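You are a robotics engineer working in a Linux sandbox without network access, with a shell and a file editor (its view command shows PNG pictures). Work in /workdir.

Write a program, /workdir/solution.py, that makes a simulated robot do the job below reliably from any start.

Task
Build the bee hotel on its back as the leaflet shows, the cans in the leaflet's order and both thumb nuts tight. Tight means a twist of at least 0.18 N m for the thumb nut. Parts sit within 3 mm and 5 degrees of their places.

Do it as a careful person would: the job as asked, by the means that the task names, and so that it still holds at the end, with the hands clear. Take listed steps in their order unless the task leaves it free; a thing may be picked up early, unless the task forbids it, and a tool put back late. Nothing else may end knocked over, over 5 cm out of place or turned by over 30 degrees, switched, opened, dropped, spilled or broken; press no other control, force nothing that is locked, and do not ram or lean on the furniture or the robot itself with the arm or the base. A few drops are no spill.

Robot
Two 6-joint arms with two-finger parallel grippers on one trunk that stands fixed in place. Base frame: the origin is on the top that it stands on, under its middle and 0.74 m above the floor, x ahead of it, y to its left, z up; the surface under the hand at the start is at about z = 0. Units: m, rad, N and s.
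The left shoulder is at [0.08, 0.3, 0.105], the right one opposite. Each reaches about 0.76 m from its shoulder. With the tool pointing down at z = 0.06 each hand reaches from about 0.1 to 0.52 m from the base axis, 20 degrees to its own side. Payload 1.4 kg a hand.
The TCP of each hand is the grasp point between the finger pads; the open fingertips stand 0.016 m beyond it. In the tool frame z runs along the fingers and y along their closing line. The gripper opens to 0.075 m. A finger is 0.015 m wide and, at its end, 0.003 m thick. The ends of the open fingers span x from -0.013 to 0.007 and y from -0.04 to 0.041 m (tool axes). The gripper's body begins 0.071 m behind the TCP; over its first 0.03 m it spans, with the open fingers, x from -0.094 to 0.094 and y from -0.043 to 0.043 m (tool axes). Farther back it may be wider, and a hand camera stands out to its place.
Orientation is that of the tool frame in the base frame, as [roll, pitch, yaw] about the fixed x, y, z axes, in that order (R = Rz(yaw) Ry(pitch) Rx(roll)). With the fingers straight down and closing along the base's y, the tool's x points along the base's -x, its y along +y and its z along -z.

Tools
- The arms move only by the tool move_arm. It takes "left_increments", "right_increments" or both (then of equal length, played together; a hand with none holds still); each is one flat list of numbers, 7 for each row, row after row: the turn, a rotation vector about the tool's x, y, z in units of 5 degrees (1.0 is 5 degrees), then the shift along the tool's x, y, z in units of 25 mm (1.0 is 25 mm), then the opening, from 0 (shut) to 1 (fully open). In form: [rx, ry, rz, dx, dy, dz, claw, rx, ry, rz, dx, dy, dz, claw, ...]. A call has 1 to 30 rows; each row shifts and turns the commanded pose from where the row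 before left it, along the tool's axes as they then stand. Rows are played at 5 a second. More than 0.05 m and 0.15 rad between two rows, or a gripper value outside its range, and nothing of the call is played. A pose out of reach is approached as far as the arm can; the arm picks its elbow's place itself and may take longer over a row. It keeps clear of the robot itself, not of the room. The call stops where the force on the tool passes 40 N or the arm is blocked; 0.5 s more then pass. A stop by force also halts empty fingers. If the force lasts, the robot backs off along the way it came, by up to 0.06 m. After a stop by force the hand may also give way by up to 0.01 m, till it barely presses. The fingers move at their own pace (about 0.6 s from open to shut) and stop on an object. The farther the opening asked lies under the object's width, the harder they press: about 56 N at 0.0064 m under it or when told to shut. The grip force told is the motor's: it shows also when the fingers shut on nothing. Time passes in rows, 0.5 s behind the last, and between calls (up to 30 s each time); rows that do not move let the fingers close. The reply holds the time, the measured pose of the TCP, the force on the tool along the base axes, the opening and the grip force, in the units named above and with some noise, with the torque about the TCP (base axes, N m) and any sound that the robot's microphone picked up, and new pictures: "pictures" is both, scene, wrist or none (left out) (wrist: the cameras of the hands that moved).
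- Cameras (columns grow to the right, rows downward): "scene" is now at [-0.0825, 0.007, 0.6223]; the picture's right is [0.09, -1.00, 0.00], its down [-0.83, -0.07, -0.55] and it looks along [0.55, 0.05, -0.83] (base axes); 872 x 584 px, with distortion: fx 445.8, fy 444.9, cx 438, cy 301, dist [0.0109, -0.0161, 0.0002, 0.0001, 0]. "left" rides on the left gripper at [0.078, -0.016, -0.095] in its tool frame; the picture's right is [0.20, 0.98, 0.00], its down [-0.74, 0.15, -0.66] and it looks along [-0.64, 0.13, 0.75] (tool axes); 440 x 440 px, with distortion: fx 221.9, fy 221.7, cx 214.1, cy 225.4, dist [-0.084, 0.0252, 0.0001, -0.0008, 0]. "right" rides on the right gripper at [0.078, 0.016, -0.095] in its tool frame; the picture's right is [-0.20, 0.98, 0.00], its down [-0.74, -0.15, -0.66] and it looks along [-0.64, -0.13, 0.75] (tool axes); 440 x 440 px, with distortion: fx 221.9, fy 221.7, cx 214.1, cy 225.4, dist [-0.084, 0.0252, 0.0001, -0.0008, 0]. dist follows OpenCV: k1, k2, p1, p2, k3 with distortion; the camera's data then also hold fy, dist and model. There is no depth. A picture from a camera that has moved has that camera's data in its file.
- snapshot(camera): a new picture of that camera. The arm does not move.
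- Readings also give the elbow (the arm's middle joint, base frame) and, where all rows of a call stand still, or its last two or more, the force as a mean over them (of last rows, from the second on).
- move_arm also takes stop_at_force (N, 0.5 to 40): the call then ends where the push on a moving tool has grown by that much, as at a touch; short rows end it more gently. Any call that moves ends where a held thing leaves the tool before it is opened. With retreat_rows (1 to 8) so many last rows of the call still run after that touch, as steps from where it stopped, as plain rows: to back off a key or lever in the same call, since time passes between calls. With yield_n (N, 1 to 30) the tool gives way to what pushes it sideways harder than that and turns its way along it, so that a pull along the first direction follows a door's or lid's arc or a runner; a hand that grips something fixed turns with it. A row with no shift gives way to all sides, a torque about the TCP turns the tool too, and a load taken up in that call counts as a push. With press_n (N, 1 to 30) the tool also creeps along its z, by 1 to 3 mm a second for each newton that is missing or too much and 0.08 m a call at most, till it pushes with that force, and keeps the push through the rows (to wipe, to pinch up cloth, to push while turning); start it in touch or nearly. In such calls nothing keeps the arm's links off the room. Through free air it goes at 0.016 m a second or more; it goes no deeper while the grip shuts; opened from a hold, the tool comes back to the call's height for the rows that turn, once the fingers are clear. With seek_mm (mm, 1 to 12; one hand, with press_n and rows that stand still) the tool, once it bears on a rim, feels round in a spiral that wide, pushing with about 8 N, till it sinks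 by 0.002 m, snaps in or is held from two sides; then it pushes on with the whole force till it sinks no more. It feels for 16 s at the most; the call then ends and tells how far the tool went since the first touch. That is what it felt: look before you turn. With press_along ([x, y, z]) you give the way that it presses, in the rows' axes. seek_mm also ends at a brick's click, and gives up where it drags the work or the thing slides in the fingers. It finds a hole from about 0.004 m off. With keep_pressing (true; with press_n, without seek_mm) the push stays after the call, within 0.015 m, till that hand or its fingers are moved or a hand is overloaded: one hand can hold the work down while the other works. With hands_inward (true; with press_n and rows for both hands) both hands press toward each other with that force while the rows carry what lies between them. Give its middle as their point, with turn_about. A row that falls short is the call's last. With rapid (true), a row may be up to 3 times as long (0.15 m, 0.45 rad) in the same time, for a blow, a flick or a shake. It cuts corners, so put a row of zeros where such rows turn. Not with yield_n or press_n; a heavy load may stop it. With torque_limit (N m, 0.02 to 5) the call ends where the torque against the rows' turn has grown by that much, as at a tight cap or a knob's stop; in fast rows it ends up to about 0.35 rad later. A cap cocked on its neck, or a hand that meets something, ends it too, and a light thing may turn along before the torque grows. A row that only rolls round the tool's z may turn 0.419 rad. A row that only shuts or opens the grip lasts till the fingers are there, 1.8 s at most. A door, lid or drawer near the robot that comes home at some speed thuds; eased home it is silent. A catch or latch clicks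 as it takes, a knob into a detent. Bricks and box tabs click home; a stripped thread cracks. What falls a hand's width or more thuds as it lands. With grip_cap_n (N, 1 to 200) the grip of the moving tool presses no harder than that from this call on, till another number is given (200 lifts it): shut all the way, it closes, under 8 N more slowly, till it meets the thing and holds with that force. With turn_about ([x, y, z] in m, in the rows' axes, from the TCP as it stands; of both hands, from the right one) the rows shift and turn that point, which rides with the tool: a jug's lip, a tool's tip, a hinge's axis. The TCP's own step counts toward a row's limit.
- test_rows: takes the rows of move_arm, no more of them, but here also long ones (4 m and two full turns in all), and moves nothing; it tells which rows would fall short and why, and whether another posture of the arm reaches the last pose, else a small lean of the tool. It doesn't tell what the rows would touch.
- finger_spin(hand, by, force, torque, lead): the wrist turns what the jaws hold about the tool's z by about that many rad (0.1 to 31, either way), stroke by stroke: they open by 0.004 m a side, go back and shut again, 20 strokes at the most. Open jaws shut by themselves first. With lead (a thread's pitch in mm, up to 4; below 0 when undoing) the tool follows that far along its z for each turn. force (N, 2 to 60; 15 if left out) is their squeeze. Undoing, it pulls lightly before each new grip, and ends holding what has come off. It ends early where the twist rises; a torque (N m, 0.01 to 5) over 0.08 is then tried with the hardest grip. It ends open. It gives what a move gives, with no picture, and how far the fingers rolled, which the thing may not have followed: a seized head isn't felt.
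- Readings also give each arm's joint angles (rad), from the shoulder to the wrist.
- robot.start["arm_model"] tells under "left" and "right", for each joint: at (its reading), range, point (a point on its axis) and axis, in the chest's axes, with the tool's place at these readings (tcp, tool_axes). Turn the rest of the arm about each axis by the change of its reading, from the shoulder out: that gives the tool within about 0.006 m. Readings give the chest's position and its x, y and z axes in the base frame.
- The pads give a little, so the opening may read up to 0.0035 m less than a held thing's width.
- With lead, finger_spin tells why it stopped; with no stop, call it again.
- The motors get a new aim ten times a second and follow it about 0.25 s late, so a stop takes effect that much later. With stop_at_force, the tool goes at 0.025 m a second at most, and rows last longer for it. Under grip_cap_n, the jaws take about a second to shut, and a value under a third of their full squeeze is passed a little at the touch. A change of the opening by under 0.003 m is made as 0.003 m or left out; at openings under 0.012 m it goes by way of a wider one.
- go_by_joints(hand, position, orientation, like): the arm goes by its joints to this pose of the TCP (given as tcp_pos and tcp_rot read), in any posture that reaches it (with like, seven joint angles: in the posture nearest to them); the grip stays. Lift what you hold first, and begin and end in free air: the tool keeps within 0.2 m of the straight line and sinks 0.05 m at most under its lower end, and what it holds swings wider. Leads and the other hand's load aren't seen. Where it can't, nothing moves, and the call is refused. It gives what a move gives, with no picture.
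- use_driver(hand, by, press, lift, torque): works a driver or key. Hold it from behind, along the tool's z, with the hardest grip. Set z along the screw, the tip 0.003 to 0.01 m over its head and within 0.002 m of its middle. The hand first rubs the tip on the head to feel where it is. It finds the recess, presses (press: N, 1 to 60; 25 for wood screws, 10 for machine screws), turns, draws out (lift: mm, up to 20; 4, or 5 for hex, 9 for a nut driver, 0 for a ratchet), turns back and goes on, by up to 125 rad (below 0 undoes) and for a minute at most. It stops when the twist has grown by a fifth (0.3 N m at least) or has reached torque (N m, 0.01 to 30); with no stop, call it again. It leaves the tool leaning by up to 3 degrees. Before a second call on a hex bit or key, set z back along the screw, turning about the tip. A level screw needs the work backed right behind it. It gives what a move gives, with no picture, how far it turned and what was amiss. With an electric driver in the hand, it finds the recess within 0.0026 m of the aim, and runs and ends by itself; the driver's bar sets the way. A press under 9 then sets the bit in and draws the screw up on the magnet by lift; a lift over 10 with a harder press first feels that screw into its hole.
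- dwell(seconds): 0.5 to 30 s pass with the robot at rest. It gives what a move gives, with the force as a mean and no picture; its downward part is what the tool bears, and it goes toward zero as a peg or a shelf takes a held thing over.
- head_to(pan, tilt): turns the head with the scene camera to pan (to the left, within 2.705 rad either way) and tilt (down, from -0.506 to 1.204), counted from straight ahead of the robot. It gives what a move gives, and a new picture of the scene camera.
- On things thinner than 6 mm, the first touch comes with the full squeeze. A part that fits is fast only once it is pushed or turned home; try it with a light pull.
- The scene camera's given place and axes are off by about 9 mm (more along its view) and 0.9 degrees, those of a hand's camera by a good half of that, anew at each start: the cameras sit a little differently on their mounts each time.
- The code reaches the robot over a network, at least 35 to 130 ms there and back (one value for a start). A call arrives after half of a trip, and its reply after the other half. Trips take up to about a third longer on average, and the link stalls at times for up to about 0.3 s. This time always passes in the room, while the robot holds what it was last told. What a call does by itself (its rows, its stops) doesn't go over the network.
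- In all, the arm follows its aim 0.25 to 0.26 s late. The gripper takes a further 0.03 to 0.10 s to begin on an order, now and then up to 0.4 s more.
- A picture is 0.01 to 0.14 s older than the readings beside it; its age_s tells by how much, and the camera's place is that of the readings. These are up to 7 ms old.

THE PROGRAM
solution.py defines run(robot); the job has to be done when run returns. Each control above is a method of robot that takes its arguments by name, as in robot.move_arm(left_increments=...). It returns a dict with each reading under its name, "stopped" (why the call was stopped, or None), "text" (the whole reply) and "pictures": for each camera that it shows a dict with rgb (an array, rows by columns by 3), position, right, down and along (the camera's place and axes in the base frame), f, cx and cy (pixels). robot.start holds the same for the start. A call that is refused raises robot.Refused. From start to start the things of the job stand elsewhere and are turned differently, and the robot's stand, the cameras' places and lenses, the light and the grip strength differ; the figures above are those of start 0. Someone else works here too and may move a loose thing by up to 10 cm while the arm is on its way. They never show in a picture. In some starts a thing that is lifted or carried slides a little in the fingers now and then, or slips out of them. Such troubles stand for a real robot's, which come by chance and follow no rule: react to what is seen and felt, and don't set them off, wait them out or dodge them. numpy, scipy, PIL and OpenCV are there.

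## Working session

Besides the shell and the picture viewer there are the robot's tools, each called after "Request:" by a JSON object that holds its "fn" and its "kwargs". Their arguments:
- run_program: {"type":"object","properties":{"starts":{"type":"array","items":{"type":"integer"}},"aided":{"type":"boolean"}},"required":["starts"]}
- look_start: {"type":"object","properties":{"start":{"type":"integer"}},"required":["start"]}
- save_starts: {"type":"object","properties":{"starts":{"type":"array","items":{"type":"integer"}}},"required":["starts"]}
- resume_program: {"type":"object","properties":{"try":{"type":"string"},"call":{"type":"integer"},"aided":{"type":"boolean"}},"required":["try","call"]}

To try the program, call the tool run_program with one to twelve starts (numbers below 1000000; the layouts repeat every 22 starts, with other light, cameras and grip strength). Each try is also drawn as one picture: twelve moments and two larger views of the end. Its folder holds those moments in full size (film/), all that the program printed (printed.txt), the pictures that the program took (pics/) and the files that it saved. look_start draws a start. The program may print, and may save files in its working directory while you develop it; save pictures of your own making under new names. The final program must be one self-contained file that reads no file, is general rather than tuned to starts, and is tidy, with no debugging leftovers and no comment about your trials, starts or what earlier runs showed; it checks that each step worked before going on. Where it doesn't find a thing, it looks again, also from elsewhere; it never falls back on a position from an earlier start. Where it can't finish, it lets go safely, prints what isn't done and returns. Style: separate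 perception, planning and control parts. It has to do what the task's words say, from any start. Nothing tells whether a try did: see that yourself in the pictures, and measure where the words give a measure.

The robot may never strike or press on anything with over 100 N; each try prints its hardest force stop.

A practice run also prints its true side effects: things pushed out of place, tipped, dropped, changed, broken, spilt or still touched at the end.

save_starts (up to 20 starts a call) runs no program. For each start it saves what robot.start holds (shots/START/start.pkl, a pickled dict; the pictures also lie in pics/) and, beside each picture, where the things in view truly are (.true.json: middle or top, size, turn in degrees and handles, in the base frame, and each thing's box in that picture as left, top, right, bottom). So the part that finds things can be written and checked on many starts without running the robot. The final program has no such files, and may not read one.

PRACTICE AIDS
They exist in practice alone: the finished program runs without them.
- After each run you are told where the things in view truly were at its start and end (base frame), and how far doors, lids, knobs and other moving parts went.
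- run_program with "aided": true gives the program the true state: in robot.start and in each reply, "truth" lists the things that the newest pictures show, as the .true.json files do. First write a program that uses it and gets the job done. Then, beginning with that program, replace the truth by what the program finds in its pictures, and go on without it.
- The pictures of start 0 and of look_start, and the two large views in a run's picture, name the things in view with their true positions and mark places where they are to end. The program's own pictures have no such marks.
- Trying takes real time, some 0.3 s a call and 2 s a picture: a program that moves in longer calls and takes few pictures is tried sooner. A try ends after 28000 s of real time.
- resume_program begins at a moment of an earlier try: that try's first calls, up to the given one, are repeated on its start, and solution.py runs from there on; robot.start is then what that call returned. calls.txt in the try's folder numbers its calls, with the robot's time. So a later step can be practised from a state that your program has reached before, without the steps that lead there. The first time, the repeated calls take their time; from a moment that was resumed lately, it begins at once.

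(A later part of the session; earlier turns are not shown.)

Request:
{"fn": "run_program", "kwargs": {"starts": [4,5,12,13,14,15,16,17,18,19,20,21]}}

```text
start 4: the program ran to its end; ended at 1466 s after 1034 calls; force stops 0; side effects: none; picture: runs/026_start4/film.png
truly, at the start (base frame, m): bee hotel frame middle [0.382, 0.124, 0.039], turned -89.0 degrees; divider board middle [0.425, 0.386, 0.031], turned -90.0 degrees; divider board middle [0.477, 0.386, 0.031], turned -90.0 degrees; cane block middle [0.351, 0.374, 0.031], turned -86.0 degrees; bamboo cane middle [0.322, -0.041, 0.042], turned -102.0 degrees; bamboo cane middle [0.363, -0.049, 0.042], turned -102.0 degrees; bamboo cane middle [0.313, -0.084, 0.042], turned -102.0 degrees; bamboo cane middle [0.354, -0.092, 0.042], turned -102.0 degrees; bamboo cane middle [0.304, -0.127, 0.042], turned -102.0 degrees; bamboo cane middle [0.345, -0.136, 0.042], turned -102.0 degrees; bamboo cane middle [0.295, -0.17, 0.042], turned -102.0 degrees; bamboo cane middle [0.336, -0.179, 0.042], turned -102.0 degrees; nesting can middle [0.111, 0.145, 0.036], turned -134.0 degrees; nesting can middle [0.185, 0.242, 0.036], turned -129.0 degrees; drilled log middle [0.281, -0.36, 0.027], turned 10.0 degrees; drilled cork middle [0.116, -0.173, 0.023], turned 106.0 degrees
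truly, at the end (base frame, m): bee hotel frame middle [0.382, 0.125, 0.039], turned -89.0 degrees; divider board middle [0.327, 0.125, 0.033], turned -89.0 degrees; divider board middle [0.393, 0.126, 0.033], turned 91.0 degrees; cane block middle [0.359, 0.125, 0.041], turned 91.0 degrees; bamboo cane middle [0.372, 0.146, 0.068], turned -74.0 degrees; bamboo cane middle [0.37, 0.188, 0.068], turned -58.0 degrees; bamboo cane middle [0.372, 0.105, 0.068], turned -74.0 degrees; bamboo cane middle [0.344, 0.188, 0.068], turned -74.0 degrees; bamboo cane middle [0.344, 0.145, 0.068], turned -74.0 degrees; bamboo cane middle [0.346, 0.062, 0.068], turned -74.0 degrees; bamboo cane middle [0.373, 0.062, 0.068], turned -89.0 degrees; bamboo cane middle [0.345, 0.104, 0.068], turned -59.0 degrees; nesting can middle [0.294, 0.179, 0.046], turned 152.0 degrees; nesting can middle [0.295, 0.123, 0.046], turned 97.0 degrees; nesting can middle [0.296, 0.068, 0.046], turned -6.0 degrees; drilled log middle [0.428, 0.125, 0.053], turned 144.0 degrees
Trying again: the stand has moved.
Trying again: the divider does not go in with this grip.
Trying again: the log has slipped out.
Trying again: the frame has moved.
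Trying again: the thumb nut has slipped out.
The bee hotel is built, and both thumb nuts are tight.
calls 1034 clock 1466.0 real 1667 cpu 79

start 5: the program ran to its end; ended at 1367 s after 943 calls; force stops 0; side effects: none; picture: runs/026_start5/film.png
truly, at the start (base frame, m): bee hotel frame middle [0.374, 0.122, 0.039], turned -90.0 degrees; divider board middle [0.418, 0.4, 0.031], turned -91.0 degrees; divider board middle [0.47, 0.399, 0.031], turned -91.0 degrees; cane block middle [0.35, 0.359, 0.031], turned -88.0 degrees; bamboo cane middle [0.265, -0.047, 0.042], turned -80.0 degrees; bamboo cane middle [0.306, -0.04, 0.042], turned -80.0 degrees; bamboo cane middle [0.273, -0.09, 0.042], turned -80.0 degrees; bamboo cane middle [0.314, -0.083, 0.042], turned -80.0 degrees; bamboo cane middle [0.28, -0.134, 0.042], turned -80.0 degrees; bamboo cane middle [0.322, -0.126, 0.042], turned -80.0 degrees; bamboo cane middle [0.288, -0.177, 0.042], turned -80.0 degrees; bamboo cane middle [0.329, -0.17, 0.042], turned -80.0 degrees; nesting can middle [0.163, 0.083, 0.036], turned 88.0 degrees; nesting can middle [0.19, 0.476, 0.036], turned -58.0 degrees; nesting can middle [0.216, 0.293, 0.036], turned 125.0 degrees; drilled log middle [0.279, -0.301, 0.027], turned -87.0 degrees
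truly, at the end (base frame, m): bee hotel frame middle [0.374, 0.123, 0.039], turned -91.0 degrees; divider board middle [0.386, 0.123, 0.033], turned 90.0 degrees; divider board middle [0.319, 0.123, 0.033], turned 89.0 degrees; cane block middle [0.352, 0.123, 0.041], turned 90.0 degrees; bamboo cane middle [0.338, 0.102, 0.068], turned -45.0 degrees; bamboo cane middle [0.365, 0.144, 0.068], turned -60.0 degrees; bamboo cane middle [0.365, 0.186, 0.068], turned -31.0 degrees; bamboo cane middle [0.338, 0.187, 0.068], turned -61.0 degrees; bamboo cane middle [0.365, 0.102, 0.068], turned -45.0 degrees; bamboo cane middle [0.338, 0.144, 0.068], turned -46.0 degrees; bamboo cane middle [0.337, 0.061, 0.068], turned -46.0 degrees; bamboo cane middle [0.365, 0.06, 0.068], turned -60.0 degrees; nesting can middle [0.287, 0.18, 0.046], turned 146.0 degrees; nesting can middle [0.287, 0.124, 0.046], turned 121.0 degrees; nesting can middle [0.287, 0.067, 0.046], turned -12.0 degrees; drilled log middle [0.42, 0.122, 0.053], turned 31.0 degrees
Trying again: the left hand was stopped: stopped in row 17 (left hand): the held thing left the tool; the commanded pose is now the measured one.
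The bee hotel is built, and both thumb nuts are tight.
calls 943 clock 1367.4 real 1566 cpu 64

start 12: the program ran to its end; ended at 818 s after 591 calls; force stops 0; side effects: none; picture: runs/026_start12/film.png
truly, at the start (base frame, m): bee hotel frame middle [0.349, 0.09, 0.039], turned -90.0 degrees; divider board middle [0.423, 0.355, 0.031], turned -95.0 degrees; divider board middle [0.474, 0.35, 0.031], turned -95.0 degrees; cane block middle [0.335, 0.336, 0.031], turned -84.0 degrees; bamboo cane middle [0.258, -0.059, 0.042], turned -87.0 degrees; bamboo cane middle [0.3, -0.057, 0.042], turned -87.0 degrees; bamboo cane middle [0.261, -0.103, 0.042], turned -87.0 degrees; bamboo cane middle [0.303, -0.101, 0.042], turned -87.0 degrees; bamboo cane middle [0.263, -0.147, 0.042], turned -87.0 degrees; bamboo cane middle [0.305, -0.145, 0.042], turned -87.0 degrees; bamboo cane middle [0.265, -0.191, 0.042], turned -87.0 degrees; bamboo cane middle [0.307, -0.189, 0.042], turned -87.0 degrees; nesting can middle [0.132, 0.046, 0.036], turned -75.0 degrees; nesting can middle [0.361, 0.482, 0.036], turned -21.0 degrees; nesting can middle [0.133, 0.203, 0.036], turned 13.0 degrees; drilled log middle [0.187, -0.14, 0.027], turned 22.0 degrees
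truly, at the end (base frame, m): bee hotel frame middle [0.349, 0.09, 0.039], turned -90.0 degrees; divider board middle [0.294, 0.09, 0.033], turned 90.0 degrees; cane block middle [0.327, 0.09, 0.041], turned 90.0 degrees; bamboo cane middle [0.259, -0.059, 0.042], turned -87.0 degrees; bamboo cane middle [0.3, -0.057, 0.042], turned -87.0 degrees; bamboo cane middle [0.152, -0.02, 0.036], turned -46.0 degrees; bamboo cane middle [0.046, 0.652, 0.008], turned -64.0 degrees; bamboo cane middle [0.305, -0.145, 0.042], turned -87.0 degrees; bamboo cane middle [0.169, -0.076, 0.036], turned 180.0 degrees; bamboo cane middle [0.17, 0.115, 0.036], turned -29.0 degrees; nesting can middle [0.132, 0.046, 0.036], turned -75.0 degrees; nesting can middle [0.361, 0.482, 0.036], turned -21.0 degrees; nesting can middle [0.133, 0.203, 0.036], turned 13.0 degrees; drilled log middle [0.187, -0.14, 0.027], turned 22.0 degrees; drilled cork middle [0.294, -0.284, 0.023], turned -99.0 degrees; drilled cork middle [0.3, -0.368, 0.023], turned -168.0 degrees
Trying again: the block has moved.
Trying again: the block has slipped out.
Trying again: the block has slipped out.
Trying again: the rack has moved.
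Trying again: the block has moved.
Trying again: the block has moved.
Trying again: the block has moved.
Trying again: the cane has slipped out.
Trying again: the block has moved.
Trying again: the cane has slipped out.
Trying again: the block has moved.
Trying again: the block has moved.
Trying again: the block has moved.
Trying again: the block has moved.
Trying again: the block has moved.
Trying again: the block has moved.
Trying again: the block has moved.
Stopping: the block has moved.
Not done: 8 x cane to place, 1 x blue can to place, 1 x yellow can to place, 1 x red can to place, 2 x cork to place, 1 x log to place, 1 x roof to place, 2 x thumb nut to place, 2 x thumb nut to tighten.
calls 591 clock 817.9 real 847 cpu 89

start 13: the program ran to its end; ended at 1649 s after 1096 calls; force stops 0; side effects: none; picture: runs/026_start13/film.png
truly, at the start (base frame, m): bee hotel frame middle [0.381, -0.013, 0.039], turned -92.0 degrees; divider board middle [0.431, 0.205, 0.031], turned -76.0 degrees; divider board middle [0.481, 0.217, 0.031], turned -76.0 degrees; cane block middle [0.322, 0.198, 0.031], turned -93.0 degrees; bamboo cane middle [0.271, -0.178, 0.042], turned -97.0 degrees; bamboo cane middle [0.312, -0.184, 0.042], turned -97.0 degrees; bamboo cane middle [0.265, -0.222, 0.042], turned -97.0 degrees; bamboo cane middle [0.307, -0.227, 0.042], turned -97.0 degrees; bamboo cane middle [0.26, -0.266, 0.042], turned -97.0 degrees; bamboo cane middle [0.302, -0.271, 0.042], turned -97.0 degrees; bamboo cane middle [0.255, -0.31, 0.042], turned -97.0 degrees; bamboo cane middle [0.296, -0.315, 0.042], turned -97.0 degrees; nesting can middle [0.127, 0.208, 0.036], turned -143.0 degrees; nesting can middle [0.194, 0.324, 0.036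], turned 142.0 degrees; nesting can middle [0.166, 0.11, 0.036], turned 18.0 degrees; drilled log middle [0.15, -0.424, 0.027], turned 88.0 degrees
truly, at the end (base frame, m): bee hotel frame middle [0.383, -0.015, 0.039], turned -93.0 degrees; divider board middle [0.394, -0.015, 0.033], turned -93.0 degrees; divider board middle [0.328, -0.012, 0.033], turned -93.0 degrees; cane block middle [0.361, -0.014, 0.041], turned -93.0 degrees; bamboo cane middle [0.343, -0.077, 0.068], turned -123.0 degrees; bamboo cane middle [0.375, 0.005, 0.068], turned -79.0 degrees; bamboo cane middle [0.377, 0.047, 0.068], turned -78.0 degrees; bamboo cane middle [0.346, -0.035, 0.068], turned -93.0 degrees; bamboo cane middle [0.371, -0.078, 0.068], turned -63.0 degrees; bamboo cane middle [0.35, 0.049, 0.068], turned -48.0 degrees; bamboo cane middle [0.373, -0.037, 0.068], turned -18.0 degrees; bamboo cane middle [0.348, 0.006, 0.068], turned -33.0 degrees; nesting can middle [0.299, 0.044, 0.046], turned 93.0 degrees; nesting can middle [0.296, -0.011, 0.046], turned 19.0 degrees; nesting can middle [0.292, -0.069, 0.046], turned 15.0 degrees; drilled log middle [0.428, -0.018, 0.053], turned 97.0 degrees
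Trying again: the right hand was stopped: stopped in row 16 (right hand): the held thing left the tool; the commanded pose is now the measured one.
Trying again: the right hand was stopped: stopped in row 13 (right hand): the held thing left the tool; the commanded pose is now the measured one.
Trying again: the right hand was stopped: stopped in row 14 (right hand): the held thing left the tool; the commanded pose is now the measured one.
Trying again: the right hand was stopped: stopped in row 13 (right hand): the held thing left the tool; the commanded pose is now the measured one.
Stopping: the right hand was stopped: stopped in row 13 (right hand): the held thing left the tool; the commanded pose is now the measured one.
Not done: 1 x thumb nut to tighten.
calls 1096 clock 1648.5 real 1849 cpu 78

start 14: the program ran to its end; ended at 433 s after 396 calls; force stops 0; side effects: none; picture: runs/026_start14/film.png
truly, at the start (base frame, m): bee hotel frame middle [0.38, 0.404, 0.039], turned -95.0 degrees; divider board middle [0.385, 0.627, 0.031], turned -95.0 degrees; divider board middle [0.437, 0.622, 0.031], turned -95.0 degrees; cane block middle [0.171, 0.603, 0.031], turned -66.0 degrees; bamboo cane middle [0.265, 0.218, 0.042], turned -69.0 degrees; bamboo cane middle [0.305, 0.233, 0.042], turned -69.0 degrees; bamboo cane middle [0.281, 0.177, 0.042], turned -69.0 degrees; bamboo cane middle [0.32, 0.192, 0.042], turned -69.0 degrees; bamboo cane middle [0.297, 0.136, 0.042], turned -69.0 degrees; bamboo cane middle [0.336, 0.151, 0.042], turned -69.0 degrees; bamboo cane middle [0.312, 0.095, 0.042], turned -69.0 degrees; bamboo cane middle [0.351, 0.11, 0.042], turned -69.0 degrees; nesting can middle [0.41, 0.818, 0.036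], turned 25.0 degrees; nesting can middle [0.286, 0.614, 0.036], turned -105.0 degrees; drilled log middle [0.174, 0.132, 0.027], turned 59.0 degrees; drilled cork middle [0.101, 0.061, 0.023], turned -53.0 degrees
truly, at the end (base frame, m): bee hotel frame middle [0.38, 0.404, 0.039], turned -95.0 degrees; divider board middle [0.392, 0.403, 0.033], turned -95.0 degrees; divider board middle [0.325, 0.408, 0.033], turned -95.0 degrees; cane block middle [0.358, 0.405, 0.041], turned -95.0 degrees; bamboo cane middle [0.373, 0.426, 0.068], turned -20.0 degrees; bamboo cane middle [0.338, 0.344, 0.068], turned -50.0 degrees; bamboo cane middle [0.365, 0.342, 0.068], turned -35.0 degrees; bamboo cane middle [0.376, 0.466, 0.068], turned -20.0 degrees; bamboo cane middle [0.346, 0.427, 0.068], turned -5.0 degrees; bamboo cane middle [0.369, 0.384, 0.068], turned -35.0 degrees; bamboo cane middle [0.35, 0.469, 0.068], turned -5.0 degrees; bamboo cane middle [0.342, 0.386, 0.068], turned -20.0 degrees; nesting can middle [0.299, 0.467, 0.046], turned 4.0 degrees; nesting can middle [0.286, 0.614, 0.036], turned -105.0 degrees; drilled log middle [0.174, 0.132, 0.027], turned 59.0 degrees; drilled cork middle [0.101, 0.061, 0.023], turned -53.0 degrees
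Trying again: no hand can bring the yellow can to its place.
Trying again: no hand can bring the yellow can to its place.
Trying again: no hand can bring the yellow can to its place.
Trying again: no hand can bring the yellow can to its place.
Trying again: no hand can bring the yellow can to its place.
Trying again: no hand can bring the yellow can to its place.
Trying again: no hand can bring the yellow can to its place.
Stopping: no hand can bring the yellow can to its place.
Not done: 1 x yellow can to place, 1 x red can to place, 2 x cork to place, 1 x log to place, 1 x roof to place, 2 x thumb nut to place, 2 x thumb nut to tighten.
calls 396 clock 432.5 real 548 cpu 50

start 15: the program ran to its end; ended at 443 s after 551 calls; force stops 12, the hardest at 40 N; side effects: bh shelf0 is still touched; picture: runs/026_start15/film.png
truly, at the start (base frame, m): bee hotel frame middle [0.379, 0.211, 0.039], turned -96.0 degrees; divider board middle [0.446, 0.451, 0.031], turned -89.0 degrees; divider board middle [0.498, 0.452, 0.031], turned -89.0 degrees; cane block middle [0.322, 0.45, 0.031], turned -54.0 degrees; bamboo cane middle [0.266, 0.039, 0.042], turned -87.0 degrees; bamboo cane middle [0.308, 0.041, 0.042], turned -87.0 degrees; bamboo cane middle [0.268, -0.005, 0.042], turned -87.0 degrees; bamboo cane middle [0.31, -0.003, 0.042], turned -87.0 degrees; bamboo cane middle [0.271, -0.049, 0.042], turned -87.0 degrees; bamboo cane middle [0.313, -0.047, 0.042], turned -87.0 degrees; bamboo cane middle [0.274, -0.093, 0.042], turned -87.0 degrees; bamboo cane middle [0.316, -0.091, 0.042], turned -87.0 degrees; nesting can middle [0.148, 0.197, 0.036], turned 122.0 degrees; nesting can middle [0.328, 0.64, 0.036], turned -157.0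 degrees; nesting can middle [0.077, 0.478, 0.036], turned -83.0 degrees; drilled log middle [0.229, -0.213, 0.027], turned -156.0 degrees
truly, at the end (base frame, m): bee hotel frame middle [0.379, 0.211, 0.039], turned -96.0 degrees; divider board middle [0.175, 0.069, 0.045], turned 121.0 degrees; divider board middle [0.324, 0.218, 0.033], turned -96.0 degrees; cane block middle [0.322, 0.45, 0.031], turned -54.0 degrees; bamboo cane middle [0.195, 0.012, 0.042], turned -71.0 degrees; bamboo cane middle [0.233, 0.035, 0.042], turned -61.0 degrees; bamboo cane middle [0.217, -0.025, 0.042], turned -60.0 degrees; bamboo cane middle [0.239, -0.062, 0.042], turned -60.0 degrees; bamboo cane middle [0.276, -0.041, 0.042], turned -60.0 degrees; bamboo cane middle [0.261, -0.101, 0.042], turned -60.0 degrees; bamboo cane middle [0.298, -0.079, 0.042], turned -60.0 degrees; nesting can middle [0.148, 0.197, 0.036], turned 122.0 degrees; nesting can middle [0.077, 0.478, 0.036], turned -83.0 degrees; drilled log middle [0.229, -0.213, 0.027], turned -156.0 degrees; drilled cork middle [0.299, -0.169, 0.023], turned -6.0 degrees; drilled cork middle [0.418, -0.238, 0.023], turned 142.0 degrees
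Trying again: the divider does not go in.
Trying again: the divider does not go in.
Trying again: the divider does not go in.
Trying again: the divider does not go in.
Trying again: the left hand was stopped: stopped in row 3 (left hand): the force on the tool passed its limit at 40 N (the readings are from after the stop); the commanded pose is now the measured one.
Trying again: the divider does not go in.
Trying again: the divider does not go in.
Trying again: the divider does not go in.
Stopping: the divider does not go in.
While withdrawing: the divider does not go in.
While withdrawing: the divider does not go in.
While withdrawing: the divider does not go in.
Not done: 1 x divider to place, 1 x block to place, 8 x cane to place, 1 x blue can to place, 1 x yellow can to place, 1 x red can to place, 2 x cork to place, 1 x log to place, 1 x roof to place, 2 x thumb nut to place, 2 x thumb nut to tighten.
calls 551 clock 443.4 real 652 cpu 46

start 16: the program ran to its end; ended at 234 s after 212 calls; force stops 0; side effects: none; picture: runs/026_start16/film.png
truly, at the start (base frame, m): bee hotel frame middle [0.375, 0.16, 0.039], turned -90.0 degrees; divider board middle [0.442, 0.43, 0.031], turned -88.0 degrees; divider board middle [0.494, 0.432, 0.031], turned -88.0 degrees; cane block middle [0.312, 0.351, 0.031], turned -26.0 degrees; bamboo cane middle [0.304, 0.018, 0.042], turned -99.0 degrees; bamboo cane middle [0.346, 0.011, 0.042], turned -99.0 degrees; bamboo cane middle [0.297, -0.026, 0.042], turned -99.0 degrees; bamboo cane middle [0.339, -0.032, 0.042], turned -99.0 degrees; bamboo cane middle [0.291, -0.069, 0.042], turned -99.0 degrees; bamboo cane middle [0.332, -0.076, 0.042], turned -99.0 degrees; bamboo cane middle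 [0.284, -0.112, 0.042], turned -99.0 degrees; bamboo cane middle [0.325, -0.119, 0.042], turned -99.0 degrees; nesting can middle [0.159, 0.212, 0.036], turned 86.0 degrees; nesting can middle [0.211, 0.529, 0.036], turned 147.0 degrees; drilled log middle [0.137, 0.116, 0.027], turned 178.0 degrees; drilled cork middle [0.275, -0.27, 0.023], turned 174.0 degrees
truly, at the end (base frame, m): bee hotel frame middle [0.372, 0.161, 0.039], turned -90.0 degrees; divider board middle [0.384, 0.161, 0.033], turned 90.0 degrees; divider board middle [0.317, 0.162, 0.033], turned -90.0 degrees; cane block middle [0.312, 0.351, 0.031], turned -26.0 degrees; bamboo cane middle [0.304, 0.018, 0.042], turned -99.0 degrees; bamboo cane middle [0.346, 0.011, 0.042], turned -99.0 degrees; bamboo cane middle [0.297, -0.026, 0.042], turned -99.0 degrees; bamboo cane middle [0.339, -0.032, 0.042], turned -99.0 degrees; bamboo cane middle [0.291, -0.069, 0.042], turned -99.0 degrees; bamboo cane middle [0.332, -0.076, 0.042], turned -99.0 degrees; bamboo cane middle [0.284, -0.112, 0.042], turned -99.0 degrees; bamboo cane middle [0.325, -0.119, 0.042], turned -99.0 degrees; nesting can middle [0.159, 0.212, 0.036], turned 86.0 degrees; nesting can middle [0.155, 0.362, 0.036], turned -11.0 degrees; nesting can middle [0.211, 0.529, 0.036], turned 147.0 degrees; drilled log middle [0.137, 0.116, 0.027], turned 178.0 degrees
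Trying again: the divider does not sit right.
Trying again: no hand can bring the divider to its place.
Trying again: no hand can bring the divider to its place.
Trying again: no hand can bring the divider to its place.
Trying again: no hand can bring the divider to its place.
Trying again: no hand can bring the divider to its place.
Trying again: no hand can bring the divider to its place.
Trying again: no hand can bring the divider to its place.
Stopping: no hand can bring the divider to its place.
Not done: 1 x divider to place, 1 x block to place, 8 x cane to place, 1 x blue can to place, 1 x yellow can to place, 1 x red can to place, 2 x cork to place, 1 x log to place, 1 x roof to place, 2 x thumb nut to place, 2 x thumb nut to tighten.
calls 212 clock 234.3 real 388 cpu 30

start 17: the program ran to its end; ended at 1538 s after 1241 calls; force stops 0; side effects: none; picture: runs/026_start17/film.png
truly, at the start (base frame, m): bee hotel frame middle [0.386, 0.108, 0.039], turned -89.0 degrees; divider board middle [0.446, 0.361, 0.031], turned -91.0 degrees; divider board middle [0.498, 0.36, 0.031], turned -91.0 degrees; cane block middle [0.369, 0.327, 0.031], turned -98.0 degrees; bamboo cane middle [0.259, -0.059, 0.042], turned -90.0 degrees; bamboo cane middle [0.301, -0.059, 0.042], turned -90.0 degrees; bamboo cane middle [0.259, -0.103, 0.042], turned -90.0 degrees; bamboo cane middle [0.301, -0.103, 0.042], turned -90.0 degrees; bamboo cane middle [0.259, -0.147, 0.042], turned -90.0 degrees; bamboo cane middle [0.301, -0.147, 0.042], turned -90.0 degrees; bamboo cane middle [0.259, -0.191, 0.042], turned -90.0 degrees; bamboo cane middle [0.301, -0.191, 0.042], turned -90.0 degrees; nesting can middle [0.163, 0.172, 0.036], turned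 -144.0 degrees; nesting can middle [0.192, 0.299, 0.036], turned -15.0 degrees; nesting can middle [0.375, 0.497, 0.036], turned -129.0 degrees; drilled log middle [0.372, -0.093, 0.027], turned -96.0 degrees
truly, at the end (base frame, m): bee hotel frame middle [0.384, 0.109, 0.039], turned -89.0 degrees; divider board middle [0.396, 0.108, 0.033], turned 90.0 degrees; divider board middle [0.33, 0.109, 0.033], turned 90.0 degrees; cane block middle [0.362, 0.11, 0.041], turned 91.0 degrees; bamboo cane middle [0.348, 0.13, 0.068], turned -45.0 degrees; bamboo cane middle [0.348, 0.172, 0.068], turned -44.0 degrees; bamboo cane middle [0.374, 0.173, 0.068], turned -59.0 degrees; bamboo cane middle [0.376, 0.089, 0.068], turned -59.0 degrees; bamboo cane middle [0.375, 0.131, 0.068], turned -59.0 degrees; bamboo cane middle [0.349, 0.089, 0.068], turned -59.0 degrees; bamboo cane middle [0.377, 0.047, 0.068], turned -75.0 degrees; bamboo cane middle [0.35, 0.047, 0.068], turned -89.0 degrees; nesting can middle [0.297, 0.164, 0.046], turned -128.0 degrees; nesting can middle [0.299, 0.109, 0.046], turned -179.0 degrees; nesting can middle [0.299, 0.054, 0.046], turned 67.0 degrees; drilled log middle [0.431, 0.11, 0.053], turned -65.0 degrees
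Trying again: the divider does not go in.
Trying again: the divider does not go in.
Trying again: the frame has moved.
Trying again: the frame has moved.
Trying again: the frame has moved.
Trying again: the frame has moved.
The bee hotel is built, and both thumb nuts are tight.
calls 1241 clock 1538.1 real 1746 cpu 92

start 18: the program ran to its end; ended at 1596 s after 1206 calls; force stops 0; side effects: none; picture: runs/026_start18/film.png
truly, at the start (base frame, m): bee hotel frame middle [0.357, -0.186, 0.039], turned -87.0 degrees; divider board middle [0.368, 0.075, 0.031], turned -96.0 degrees; divider board middle [0.419, 0.069, 0.031], turned -96.0 degrees; cane block middle [0.283, 0.037, 0.031], turned -96.0 degrees; bamboo cane middle [0.239, -0.357, 0.042], turned -86.0 degrees; bamboo cane middle [0.281, -0.354, 0.042], turned -86.0 degrees; bamboo cane middle [0.242, -0.401, 0.042], turned -86.0 degrees; bamboo cane middle [0.283, -0.398, 0.042], turned -86.0 degrees; bamboo cane middle [0.244, -0.445, 0.042], turned -86.0 degrees; bamboo cane middle [0.286, -0.442, 0.042], turned -86.0 degrees; bamboo cane middle [0.247, -0.489, 0.042], turned -86.0 degrees; bamboo cane middle [0.289, -0.486, 0.042], turned -86.0 degrees; nesting can middle [0.176, 0.077, 0.036], turned 40.0 degrees; nesting can middle [0.194, 0.183, 0.036], turned -167.0 degrees; nesting can middle [0.143, -0.086, 0.036], turned -6.0 degrees; drilled log middle [0.44, -0.616, 0.027], turned 63.0 degrees
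truly, at the end (base frame, m): bee hotel frame middle [0.354, -0.187, 0.039], turned -88.0 degrees; divider board middle [0.299, -0.188, 0.033], turned -88.0 degrees; cane block middle [0.332, -0.188, 0.041], turned -88.0 degrees; bamboo cane middle [0.348, -0.251, 0.068], turned -73.0 degrees; bamboo cane middle [0.316, -0.126, 0.068], turned -43.0 degrees; bamboo cane middle [0.343, -0.125, 0.068], turned -28.0 degrees; bamboo cane middle [0.346, -0.209, 0.068], turned -43.0 degrees; bamboo cane middle [0.32, -0.252, 0.068], turned -29.0 degrees; bamboo cane middle [0.319, -0.21, 0.068], turned -43.0 degrees; bamboo cane middle [0.345, -0.166, 0.068], turned -28.0 degrees; bamboo cane middle [0.318, -0.168, 0.068], turned -13.0 degrees; nesting can middle [0.265, -0.134, 0.046], turned 56.0 degrees; nesting can middle [0.266, -0.19, 0.046], turned -180.0 degrees; nesting can middle [0.269, -0.247, 0.046], turned 11.0 degrees; drilled log middle [0.4, -0.186, 0.053], turned 125.0 degrees; drilled cork middle [0.39, -0.24, 0.049], turned -29.0 degrees
Trying again: the red can has moved.
Trying again: the frame has moved.
Trying again: the frame has moved.
Trying again: the thumb nut does not go in.
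Trying again: the thumb nut does not go in.
The bee hotel is built, and both thumb nuts are tight.
calls 1206 clock 1595.5 real 1906 cpu 111

start 19: the program ran to its end; ended at 1425 s after 1055 calls; force stops 0; side effects: none; picture: runs/026_start19/film.png
truly, at the start (base frame, m): bee hotel frame middle [0.375, 0.095, 0.039], turned -86.0 degrees; divider board middle [0.443, 0.356, 0.031], turned -90.0 degrees; divider board middle [0.495, 0.356, 0.031], turned -90.0 degrees; cane block middle [0.372, 0.399, 0.031], turned 95.0 degrees; bamboo cane middle [0.252, -0.088, 0.042], turned -85.0 degrees; bamboo cane middle [0.294, -0.084, 0.042], turned -85.0 degrees; bamboo cane middle [0.256, -0.132, 0.042], turned -85.0 degrees; bamboo cane middle [0.298, -0.128, 0.042], turned -85.0 degrees; bamboo cane middle [0.26, -0.175, 0.042], turned -85.0 degrees; bamboo cane middle [0.302, -0.172, 0.042], turned -85.0 degrees; bamboo cane middle [0.264, -0.219, 0.042], turned -85.0 degrees; bamboo cane middle [0.306, -0.215, 0.042], turned -85.0 degrees; nesting can middle [0.302, 0.574, 0.036], turned 138.0 degrees; nesting can middle [0.148, 0.402, 0.036], turned 168.0 degrees; nesting can middle [0.189, 0.178, 0.036], turned -130.0 degrees; drilled log middle [0.23, -0.388, 0.027], turned 51.0 degrees
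truly, at the end (base frame, m): bee hotel frame middle [0.375, 0.094, 0.039], turned -86.0 degrees; divider board middle [0.321, 0.092, 0.033], turned -86.0 degrees; divider board middle [0.387, 0.095, 0.033], turned 94.0 degrees; cane block middle [0.353, 0.094, 0.041], turned -86.0 degrees; bamboo cane middle [0.335, 0.156, 0.068], turned -42.0 degrees; bamboo cane middle [0.364, 0.115, 0.068], turned -58.0 degrees; bamboo cane middle [0.337, 0.114, 0.068], turned -56.0 degrees; bamboo cane middle [0.361, 0.158, 0.068], turned -56.0 degrees; bamboo cane middle [0.37, 0.032, 0.068], turned -71.0 degrees; bamboo cane middle [0.343, 0.03, 0.068], turned -86.0 degrees; bamboo cane middle [0.34, 0.072, 0.068], turned -71.0 degrees; bamboo cane middle [0.367, 0.074, 0.068], turned -56.0 degrees; nesting can middle [0.284, 0.146, 0.046], turned 97.0 degrees; nesting can middle [0.289, 0.09, 0.046], turned -38.0 degrees; nesting can middle [0.293, 0.034, 0.046], turned -156.0 degrees; drilled log middle [0.421, 0.098, 0.053], turned 131.0 degrees
Trying again: the divider does not sit right.
The bee hotel is built, and both thumb nuts are tight.
calls 1055 clock 1424.9 real 1594 cpu 77

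start 20: the program ran to its end; ended at 1383 s after 862 calls; force stops 0; side effects: none; picture: runs/026_start20/film.png
truly, at the start (base frame, m): bee hotel frame middle [0.254, 0.148, 0.039], turned -83.0 degrees; divider board middle [0.437, 0.351, 0.031], turned -100.0 degrees; divider board middle [0.488, 0.342, 0.031], turned -100.0 degrees; cane block middle [0.353, 0.383, 0.031], turned 87.0 degrees; bamboo cane middle [0.323, -0.07, 0.042], turned -85.0 degrees; bamboo cane middle [0.365, -0.066, 0.042], turned -85.0 degrees; bamboo cane middle [0.327, -0.114, 0.042], turned -85.0 degrees; bamboo cane middle [0.369, -0.11, 0.042], turned -85.0 degrees; bamboo cane middle [0.331, -0.158, 0.042], turned -85.0 degrees; bamboo cane middle [0.373, -0.154, 0.042], turned -85.0 degrees; bamboo cane middle [0.334, -0.201, 0.042], turned -85.0 degrees; bamboo cane middle [0.376, -0.198, 0.042], turned -85.0 degrees; nesting can middle [0.444, 0.175, 0.036], turned 147.0 degrees; nesting can middle [0.336, 0.577, 0.036], turned -164.0 degrees; drilled log middle [0.352, -0.322, 0.027], turned -159.0 degrees; drilled cork middle [0.595, -0.109, 0.023], turned -10.0 degrees
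truly, at the end (base frame, m): bee hotel frame middle [0.256, 0.148, 0.039], turned -84.0 degrees; divider board middle [0.202, 0.143, 0.033], turned 96.0 degrees; divider board middle [0.267, 0.15, 0.033], turned -84.0 degrees; cane block middle [0.235, 0.147, 0.041], turned -84.0 degrees; bamboo cane middle [0.215, 0.208, 0.068], turned -54.0 degrees; bamboo cane middle [0.241, 0.211, 0.068], turned -54.0 degrees; bamboo cane middle [0.22, 0.166, 0.068], turned -69.0 degrees; bamboo cane middle [0.254, 0.085, 0.068], turned -54.0 degrees; bamboo cane middle [0.246, 0.17, 0.068], turned -69.0 degrees; bamboo cane middle [0.227, 0.083, 0.068], turned -69.0 degrees; bamboo cane middle [0.25, 0.127, 0.068], turned -39.0 degrees; bamboo cane middle [0.223, 0.125, 0.068], turned -54.0 degrees; nesting can middle [0.163, 0.195, 0.046], turned 168.0 degrees; nesting can middle [0.169, 0.141, 0.046], turned 8.0 degrees; nesting can middle [0.176, 0.088, 0.046], turned 22.0 degrees; drilled log middle [0.302, 0.152, 0.053], turned -139.0 degrees
Trying again: the cork has moved.
Trying again: the cork has moved.
The bee hotel is built, and both thumb nuts are tight.
calls 862 clock 1383.0 real 1583 cpu 65

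start 21: the program ran to its end; ended at 1450 s after 1098 calls; force stops 0; side effects: none; picture: runs/026_start21/film.png
truly, at the start (base frame, m): bee hotel frame middle [0.378, -0.104, 0.039], turned -95.0 degrees; divider board middle [0.442, 0.124, 0.031], turned -90.0 degrees; divider board middle [0.494, 0.124, 0.031], turned -90.0 degrees; cane block middle [0.353, 0.139, 0.031], turned -97.0 degrees; bamboo cane middle [0.286, -0.326, 0.042], turned -78.0 degrees; bamboo cane middle [0.327, -0.317, 0.042], turned -78.0 degrees; bamboo cane middle [0.295, -0.369, 0.042], turned -78.0 degrees; bamboo cane middle [0.337, -0.36, 0.042], turned -78.0 degrees; bamboo cane middle [0.305, -0.412, 0.042], turned -78.0 degrees; bamboo cane middle [0.346, -0.403, 0.042], turned -78.0 degrees; bamboo cane middle [0.314, -0.455, 0.042], turned -78.0 degrees; bamboo cane middle [0.355, -0.446, 0.042], turned -78.0 degrees; nesting can middle [0.202, 0.1, 0.036], turned -164.0 degrees; nesting can middle [0.264, 0.259, 0.036], turned -7.0 degrees; nesting can middle [0.453, 0.332, 0.036], turned -65.0 degrees; drilled log middle [0.138, -0.476, 0.027], turned -133.0 degrees
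truly, at the end (base frame, m): bee hotel frame middle [0.378, -0.105, 0.039], turned -95.0 degrees; divider board middle [0.323, -0.1, 0.033], turned -95.0 degrees; cane block middle [0.357, -0.102, 0.041], turned -95.0 degrees; bamboo cane middle [0.368, -0.124, 0.068], turned -50.0 degrees; bamboo cane middle [0.376, -0.04, 0.068], turned -35.0 degrees; bamboo cane middle [0.372, -0.082, 0.068], turned -20.0 degrees; bamboo cane middle [0.365, -0.167, 0.068], turned -35.0 degrees; bamboo cane middle [0.341, -0.122, 0.068], turned -35.0 degrees; bamboo cane middle [0.348, -0.038, 0.068], turned -35.0 degrees; bamboo cane middle [0.345, -0.081, 0.068], turned -5.0 degrees; bamboo cane middle [0.337, -0.164, 0.068], turned -20.0 degrees; nesting can middle [0.298, -0.042, 0.046], turned 177.0 degrees; nesting can middle [0.291, -0.095, 0.046], turned -72.0 degrees; nesting can middle [0.286, -0.149, 0.046], turned -115.0 degrees; drilled log middle [0.423, -0.109, 0.053], turned -62.0 degrees; drilled cork middle [0.417, -0.053, 0.049], turned 65.0 degrees
Trying again: no thumb nut is to be found.
Trying again: no thumb nut is to be found.
Trying again: no thumb nut is to be found.
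Trying again: no thumb nut is to be found.
Trying again: no thumb nut is to be found.
Trying again: no thumb nut is to be found.
Trying again: no thumb nut is to be found.
Trying again: no thumb nut is to be found.
Stopping: no thumb nut is to be found.
Not done: 1 x thumb nut to place, 2 x thumb nut to tighten.
calls 1098 clock 1449.7 real 1401 cpu 151
```

```bash
cd /workdir; for s in 15 16; do echo == $s; python3 lg.py 026_start$s -s -q | cut -c1-420 | head -20; done; echo == 17; python3 lg.py 026_start17 -s -q | cut -c1-330 | head -22
```

```text
== 15
survey ['blue', 'yellow', 'red'] [] 
85 divider left 0.75 B-0.2/0.2 B-0.5/0.7 B-0.5/-0.2 B-23.4/-22.5 B-22.7/-22.6 B-23.1/-22.9 B-22.9/-22.8 B-23.2/-22.5 B-20.2/-19.7 B-20.5/-20.0 SETBACK the divider does not go in B22.2/23.0 B22.1/23.9 B21.1/24.8 B20.9/25.4 B20.5/26.0 B19.9/25.9 B20.1/25.9 B20.0/25.6 B19.5/26.4 B19.7/25.7 SETBACK the divider does not go in B20.6/22.2 B20.4/24.4 B20.1/24.7 B19.9/25.0 B19.1/25.0 B19.1/25.1 B19.1/25.3 B18.7/25.4 B18.1/25.
== 16
survey ['blue', 'yellow', 'red'] [] 
56 divider left 0.39 B-27.1/-26.4 B-27.9/-27.2 B-27.9/-26.1 B-35.3/-34.1 B-14.9/-13.8 B-38.6/-38.0 B-32.4/-32.3 B-20.4/-19.7 B-18.5/-18.0 D5.6 TT[0.2 1.2 -0.1 -0.1 -0.2 4.9] TT[0.1 2.5 -0.1 0.4 -1.1 4.2] TT[0.0 2.7 -0.6 0.4 -1.1 5.1] SETBACK the divider does not sit right SETBACK no hand can bring the divider to its place SETBACK no hand can bring the divider to its place SETBACK no hand can bring the divider to its 
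== 17
survey ['blue', 'yellow', 'red'] [] 
24 divider left 1.88 D3.9 TT[-0.0 -1.1 -0.1 -0.3 0.5 3.4] TT 
61 divider left 0.36 B-31.4/-30.7 B-25.3/-22.4 B-12.8/-10.9 B-13.0/-10.5 B-9.9/-9.3 B-10.0/-9.6 B-20.8/-18.3 B-3.1/-3.0 B-28.2/-26.2 B-14.4/-8.5 SETBACK the divider does not go in B-0.9/0.2 B-13.3/-9.5 B-22.6/-16.4 B-3.5/-3.0 B-32.2/-30.7 B-1.3/-1.0 B-1.6/-0.8 B-14.4/-9.7 B-22.9/-17.0 B-31.5/-30.3 SETBACK the divider does not go
536 cane left 0.86 D-0.3 TFT 
563 cane left 1.29 D3.0 TTT[-0.5 0.6 0.1 0.4 -0.3 3.0] 
677 cork right 4.02 SETBACK the frame has moved SETBACK the frame has moved D0.1 T 
802 roof right 2.54 SETBACK the frame has moved SETBACK the frame has moved D0.9 T 
899 thumb nut right 2.77 on 0.46 0.93 pull -0.38 0.83 TT 
929 thumb nut left 0.21 on -0.40 0.67 pull 0.33 0.42 TT 
959 sweep left 12.00 135.00 5.7/00 5.5/04 5.3/09 5.0/09 4.5/03 4.2/08 3.8/04 3.5/08 3.1/06 2.8/06 2.4/-0 2.1/07 1.7/10 1.3/05 1.0/04 0.6/-3 0.3/04 0.1/05 42 42 46 done True 0.69 
1086 sweep left 18.00 120.00 5.8/01 5.6/03 4.9/03 4.8/03 5.0/04 4.0/04 4.2/-1 3.8/07 3.5/02 3.3/-0 3.2/12 2.7/11 2.3/11 1.9/06 1.6/02 1.4/06 1.0/02 0.6/05 0.3/04 0.1/04 0.1/05 39 38 45 done True 0.95
```

```bash
cd /workdir; python3 lg.py 026_start15 50 82 "see left (divider|frame)" | cut -c1-130
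```

```text
51 see left frame 0.80 s1 n307 [-0.08 0.02 0.05 | -0.0 -0.1 -0.1] 
51 see left divider 0.86 s0 n41 [-0.24 -0.21 -0.07 | -0.2 -0.0 -0.5] 
51 placed [True, True] [-0.19 -0.08 0.01 -0.6 -0.03 1.01] 
52 plan divider left 0.43 direct 
56 see left divider 0.69 s1 n55 [-0.12 -0.07 -0.38 | -0.1 -0.0 -0.2] 
56 pick divider left [True, True] (438.0 460.7 8.1 y1.4 l0.1) pitch 0.00 
57 settle 0.34 -1.65 
58 see left divider 0.62 s1 n54 [0.04 0.08 -0.06 | 0.1 0.0 -0.1] 
58 see left divider 0.69 s2 n55 [1.40 -0.50 -0.10 | 0.3 0.6 -1.9] loose 1 
58 see left divider 0.79 s9 n72 [0.15 5.47 0.29 | -6.1 -1.6 -12.6] loose 3 
58 pick divider left [True, True] (431.9 459.0 -4.5 y1.7 l5.4) pitch 0.00 
60 settle 1.72 -0.45 
61 settle 1.88 0.04 
62 settle 1.73 0.20 
63 call move_arm {'left_increments': 2, 'grip_cap_n': 200} {} [-1.8, -0.7, 0.7] [-0.01, -0.01, -0.01] 0.007 
63 width 7.00 
65 see left divider 0.58 s19 n34 [-1.02 0.29 -0.54 | -2.3 -0.4 1.9] 
65 see left divider 0.56 s12 n34 [-0.49 0.25 -0.67 | -2.0 -0.2 3.3] loose 1 
65 see left divider 0.79 s6 n36 [2.74 -1.39 -0.63 | -0.8 1.8 6.7] loose 3 
65 held [True] (1.7 0.1 43.3 y-89.4 l176.9) 
65 place divider (170.0 80.0 0.0 y30.0 l0.0) clear 0.00 
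68 see left frame 0.67 s2 n145 [-0.05 -0.07 -0.04 | -0.3 -0.9 0.2] 
68 see left divider 0.65 s0 n36 [-0.05 0.03 -0.01 | -0.0 -0.1 -0.5] 
69 settle 1.08 1.01 
70 see left frame 0.70 s1 n132 [0.08 0.04 -0.05 | -0.2 0.1 -0.1] 
70 see left divider 0.72 s0 n36 [-0.13 0.01 0.00 | -0.0 -0.1 -0.4] 
71 settle 1.67 -0.13 
72 settle 2.10 0.77 
73 settle 1.48 0.62 
74 see left frame 0.70 s2 n121 [0.12 0.07 -0.04 | -0.4 0.4 -0.2] 
74 see left divider 0.76 s1 n36 [-0.32 -0.01 0.08 | -0.0 -0.2 -0.5] 
75 settle 1.42 0.05 
76 settle 1.47 0.10 
77 settle 1.53 0.07 
80 down -3.83 -2.92
```

```bash
cd /workdir; python3 lg.py 026_start16 60 100 "see left (divider)|mv " | cut -c1-150 | grep -v "^[0-9]* settle" | head -70
```

```text
60 see left divider 0.73 s1 n56 [-0.07 -0.05 0.03 | -0.3 0.2 -0.4] 
60 pick divider left [True, True] (445.0 426.1 8.2 y2.3 l0.1) pitch 0.00 
61 mv l d [-0.29 -0.63 4.6 -4.36 -0.1 0.16] err [ 0.02 -0.22 0.06 -0.16 -0.12 0. ] bias [ 0.02 -0.04 0.02 0.02 0.01 -0.01] F [-0.1, -0.4, -0.1] 
62 see left divider 0.66 s1 n45 [0.08 0.03 0.00 | -0.1 0.2 -0.2] 
62 pick divider left [True, True] (444.9 426.2 8.0 y2.3 l0.0) pitch 0.00 
63 mv l d [ 0.04 -0.09 2.93 -3.15 -0.06 0.01] err [ 0.02 0.04 0.04 0.1 -0.06 0.09] bias [ 0.02 -0.04 0.02 0.02 0.01 -0.01] F [2.7, 1.2, 0.6] 
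64 mv l d [ 0.1 0.23 0.84 -0.77 -0.06 0.04] err [-0.1 0.05 -0.5 0.44 -0.06 0.08] bias [ 0.01 -0.04 -0.1 0.11 0. -0.01] F [-1.2, -0.6, 0.2] 
65 call move_arm {'left_increments': 2, 'grip_cap_n': 200} {} [-1.3, -1.0, 0.2] [0.0, 0.01, -0.03] 0.007 
65 width 7.00 
66 mv l d [ 0.05 -0.37 -6.1 6.25 0.01 0.05] err [ 0.12 -0.18 0.15 0.06 -0.01 0. ] bias [ 0.01 -0.04 -0.1 0.11 0. -0.01] F [-0.4, -0.2, -1.2] 
67 see left divider 0.59 s1 n32 [0.47 -0.08 -0.01 | -0.2 0.7 0.0] 
67 see left divider 0.59 s0 n32 [0.62 -0.10 -0.00 | -0.1 0.8 0.4] loose 1 
67 see left divider 0.91 s4 n31 [3.22 -1.26 -0.46 | -0.4 -0.5 -5.3] loose 3 
67 held [True] (1.4 3.4 51.3 y-89.5 l176.5) 
67 place divider (387.0 156.2 9.3 y-0.2 l0.1) clear 46.00 
69 mv l d [ 54.26 -10.21 7.36 3.32 3.01 -127.68] err [ 0.05 0.51 -0.34 0.03 0.24 -0.07] bias [ 0.01 -0.04 -0.1 0.11 0. -0.01] F [-0.2, -0.4, 0.2] 
70 see left divider 0.54 s1 n31 [-0.15 -0.20 0.05 | -0.1 0.0 -0.5] 
70 see left divider 0.59 s2 n34 [2.32 -0.30 -0.18 | -0.2 1.5 -0.8] loose 1 
70 see left divider 0.74 s2 n32 [0.07 -0.68 0.07 | -0.5 -1.4 -5.5] loose 3 
71 mv l d [ 0.61 -0.17 0.7 -0.99 0.7 0.42] err [-0.05 -0.03 0.09 -0.08 -0.03 -0.22] bias [ 0. -0.04 -0.09 0.09 -0. -0.02] F [1.6, -0.9, 0.4] 
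72 see left divider 0.76 s0 n32 [-1.13 -0.13 0.20 | -0.2 0.0 -1.6] 
73 mv l d [-0.63 -1.02 2.49 -2.17 -1.23 -1.06] err [-0.01 -0.02 0.46 -0.35 0.36 0.13] bias [ 0. -0.04 0.01 0.05 0.05 -0.01] F [1.7, -1.1, 0.4] 
74 mv l d [-0.08 -0.05 0.44 -0.34 0.64 0.24] err [ 0.03 0.02 -0.27 0.4 -0.08 -0. ] bias [ 0.01 -0.03 -0.01 0.11 0.04 -0.01] F [0.0, 0.2, 0.9] 
75 mv l d [ 0.09 0.07 -0.33 0.5 -0.24 -0. ] err [-0.15 0.06 -0.33 -0.04 0.09 -0.04] bias [-0.01 -0.03 -0.05 0.1 0.04 -0.01] F [-1.5, 0.5, -1.9] 
76 see left divider 0.80 s0 n33 [-0.33 -0.06 0.06 | -0.1 0.0 -0.6] 
77 mv l d [-0.32 -0.29 0.01 -0.3 -0.23 -0.41] err [-0.02 -0.22 0.2 -0.11 0.03 -0.09] bias [-0.01 -0.04 -0.03 0.09 0.04 -0.02] F [-0.2, -1.0, -0.7] 
78 mv l d [-0.05 -0.28 2.09 -1.96 0.08 -0.06] err [-0.07 0.3 -0.25 0.21 -0.03 -0.07] bias [-0.01 -0.04 -0.03 0.09 0.04 -0.02] F [1.3, -1.6, 1.0] 
79 see left divider 0.82 s0 n33 [-0.29 -0.04 0.05 | -0.1 0.1 -0.4] 
79 enter 0.57 0.50 
80 mv l d [-0.15 0.1 1.22 -1.18 -0.33 -0.27] err [-0.12 -0. -0.07 0.17 -0.18 -0.23] bias [-0.01 -0.04 -0.03 0.09 0.04 -0.02] F [0.3, 0.6, -0.1] 
80 enter 0.89 0.11 
81 mv l d [-0.13 0.11 2.11 -2.07 -0.16 -0.21] err [-0.04 0.23 0.22 -0.33 -0.42 -0.17] bias [-0.01 -0.04 -0.03 0.09 0.04 -0.02] F [1.3, -1.9, 2.9] 
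81 enter 0.51 2.11 
82 mv l d [-0.03 0.4 2.48 -2.76 -0.41 -0.16] err [-0.55 0.41 1.09 -1.25 -0.96 -0.39] bias [-0.01 -0.04 -0.03 0.09 0.04 -0.02] F [1.6, -3.8, 7.4] 
82 enter 1.14 8.11 
83 mv l d [-0.54 0.69 3.21 -3.64 -0.95 -0.38] err [-0.58 1.18 1.86 -2.08 -0.91 -0.39] bias [-0.01 -0.04 -0.03 0.09 0.04 -0.02] F [1.3, -5.1, 12.4] 
83 enter 1.68 15.59 
83 blocked -27.05 -26.41 
84 mv l d [-0.11 0. -7.89 8. 0. -0.11] err [-0.1 0.01 0.43 -0.21 -0.14 -0.1 ] bias [-0.01 -0.04 -0.03 0.09 0.04 -0.02] F [-1.6, 0.7, -1.1] 
85 see left divider 0.29 s0 n33 [0.02 -0.02 -0.01 | -0.0 -0.1 0.0] 
85 see left divider 0.71 s2 n31 [-3.30 -0.22 -0.10 | 0.1 -2.8 1.1] loose 1 
86 mv l d [-2.06 -1.18 2.82 -2.35 -3.89 -1.58] err [ 0.11 -0.03 -0.12 0.02 0.15 -0.03] bias [ 0. -0.04 -0.04 0.08 0.05 -0.02] F [1.2, -1.7, -0.2] 
87 mv l d [ 0.47 -0.05 -0.2 0.02 0.41 -0.04] err [ 0.09 -0.08 -0.09 -0.07 -0.18 -0.02] bias [ 0.01 -0.05 -0.04 0.07 0.04 -0.02] F [-1.0, 1.4, -2.4] 
88 mv l d [ 0.09 -0.08 -0.09 0.02 -0.42 -0.02] err [-0.01 -0.04 -0.03 0.02 -0.01 -0.01] bias [ 0.01 -0.05 -0.04 0.07 0.03 -0.02] F [1.1, -0.6, -0.5] 
89 mv l d [-0.01 -0.08 1.9 -1.92 -0.01 0.01] err [ 0.05 -0. -0.1 0.02 0.12 -0.16] bias [ 0.01 -0.05 -0.04 0.07 0.03 -0.02] F [1.3, -1.1, 1.4] 
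90 see left divider 0.83 s1 n31 [-1.18 -0.06 0.15 | -0.0 -0.7 -0.0] 
90 enter 1.19 0.87 
91 mv l d [-0.72 -0.7 1.89 -1.9 -0.87 -0.82] err [ 0.01 0.11 0.13 -0.22 0.15 -0.15] bias [ 0.01 -0.05 -0.04 0.07 0.03 -0.02] F [1.1, -1.3, 0.9] 
91 enter 0.83 1.49 
92 mv l d [ 0.02 0.31 2.29 -2.46 0.38 -0.13] err [-0.13 0.27 0.06 -0.21 -0.14 -0.12] bias [ 0.01 -0.05 -0.04 0.07 0.03 -0.02] F [0.3, -0.9, 2.5] 
92 enter 0.81 1.69 
93 mv l d [ 0.06 0.46 2.29 -2.64 -0.37 -0.1 ] err [-0.23 0.4 1. -1.14 -0.46 -0.12] bias [ 0.01 -0.05 -0.04 0.07 0.03 -0.02] F [-0.7, -3.0, 6.7] 
93 enter 0.32 7.03 
94 mv l d [-0.35 0.69 3.11 -3.55 -0.45 -0.11] err [-0.37 1.07 1.95 -2.2 -0.3 -0.15] bias [ 0.01 -0.05 -0.04 0.07 0.03 -0.02] F [-0.5, -4.7, 12.5] 
94 enter 1.21 14.76 
94 blocked -27.85 -27.24 
95 mv l d [-0.1 -0.07 -7.98 8.17 0. -0.09] err [-0.17 -0.12 0.17 0.06 -0.26 -0.1 ] bias [ 0.01 -0.05 -0.04 0.07 0.03 -0.02] F [-1.6, 1.7, -1.3] 
96 see left divider 0.26 s0 n31 [0.09 0.00 -0.03 | -0.1 0.1 0.0] 
96 see left divider 0.70 s3 n32 [-3.37 -0.15 -0.13 | 0.1 -2.9 1.6] loose 1 
97 mv l d [-1.86 -1.44 2.96 -2.45 -3.52 -0.96] err [-0.16 -0.3 0.44 -0.25 -0.19 -0.22] bias [-0.01 -0.07 0.04 0.05 0.02 -0.04] F [1.6, -1.1, 1.3] 
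98 mv l d [-0.13 -0.31 0.43 -0.25 -0.2 -0.24] err [ 0.04 0.08 -0.07 -0.01 0.06 -0.19] bias [-0. -0.06 0.04 0.04 0.02 -0.05] F [1.6, -1.1, -0.4] 
99 mv l d [ 0.12 0.19 -0.13 -0.01 0.18 -0.19] err [-0.1 0.05 0.02 0.09 0.06 0.09] bias [-0.01 -0.05 0.04 0.05 0.02 -0.04] F [-0.6, 0.8, -0.7] 
100 see left divider 0.69 s0 n32 [-0.28 -0.03 0.03 | -0.0 -0.2 0.2]
```

```bash
cd /workdir; R=runs/026_start16/ov; cat crop.py | head -20; python3 crop.py 3 150 100 750 800 0.7 $R/062_left.jpg $R/067_left.jpg $R/070_left.jpg $R/076_left.jpg $R/085_left.jpg $R/100_left.jpg
```

```text
"python3 crop.py cols x0 y0 x1 y1 scale files..."
import sys,cv2; from mont import mont
c,x0,y0,x1,y1=map(int,sys.argv[1:6]); fs=sys.argv[7:]
mont([cv2.imread(f)[y0:y1,x0:x1] for f in fs],c,'/workdir/tmp/a.png',float(sys.argv[6]),[f.split('/')[1][4:]+' '+f.split('/')[-1][:-4] for f in fs])
```

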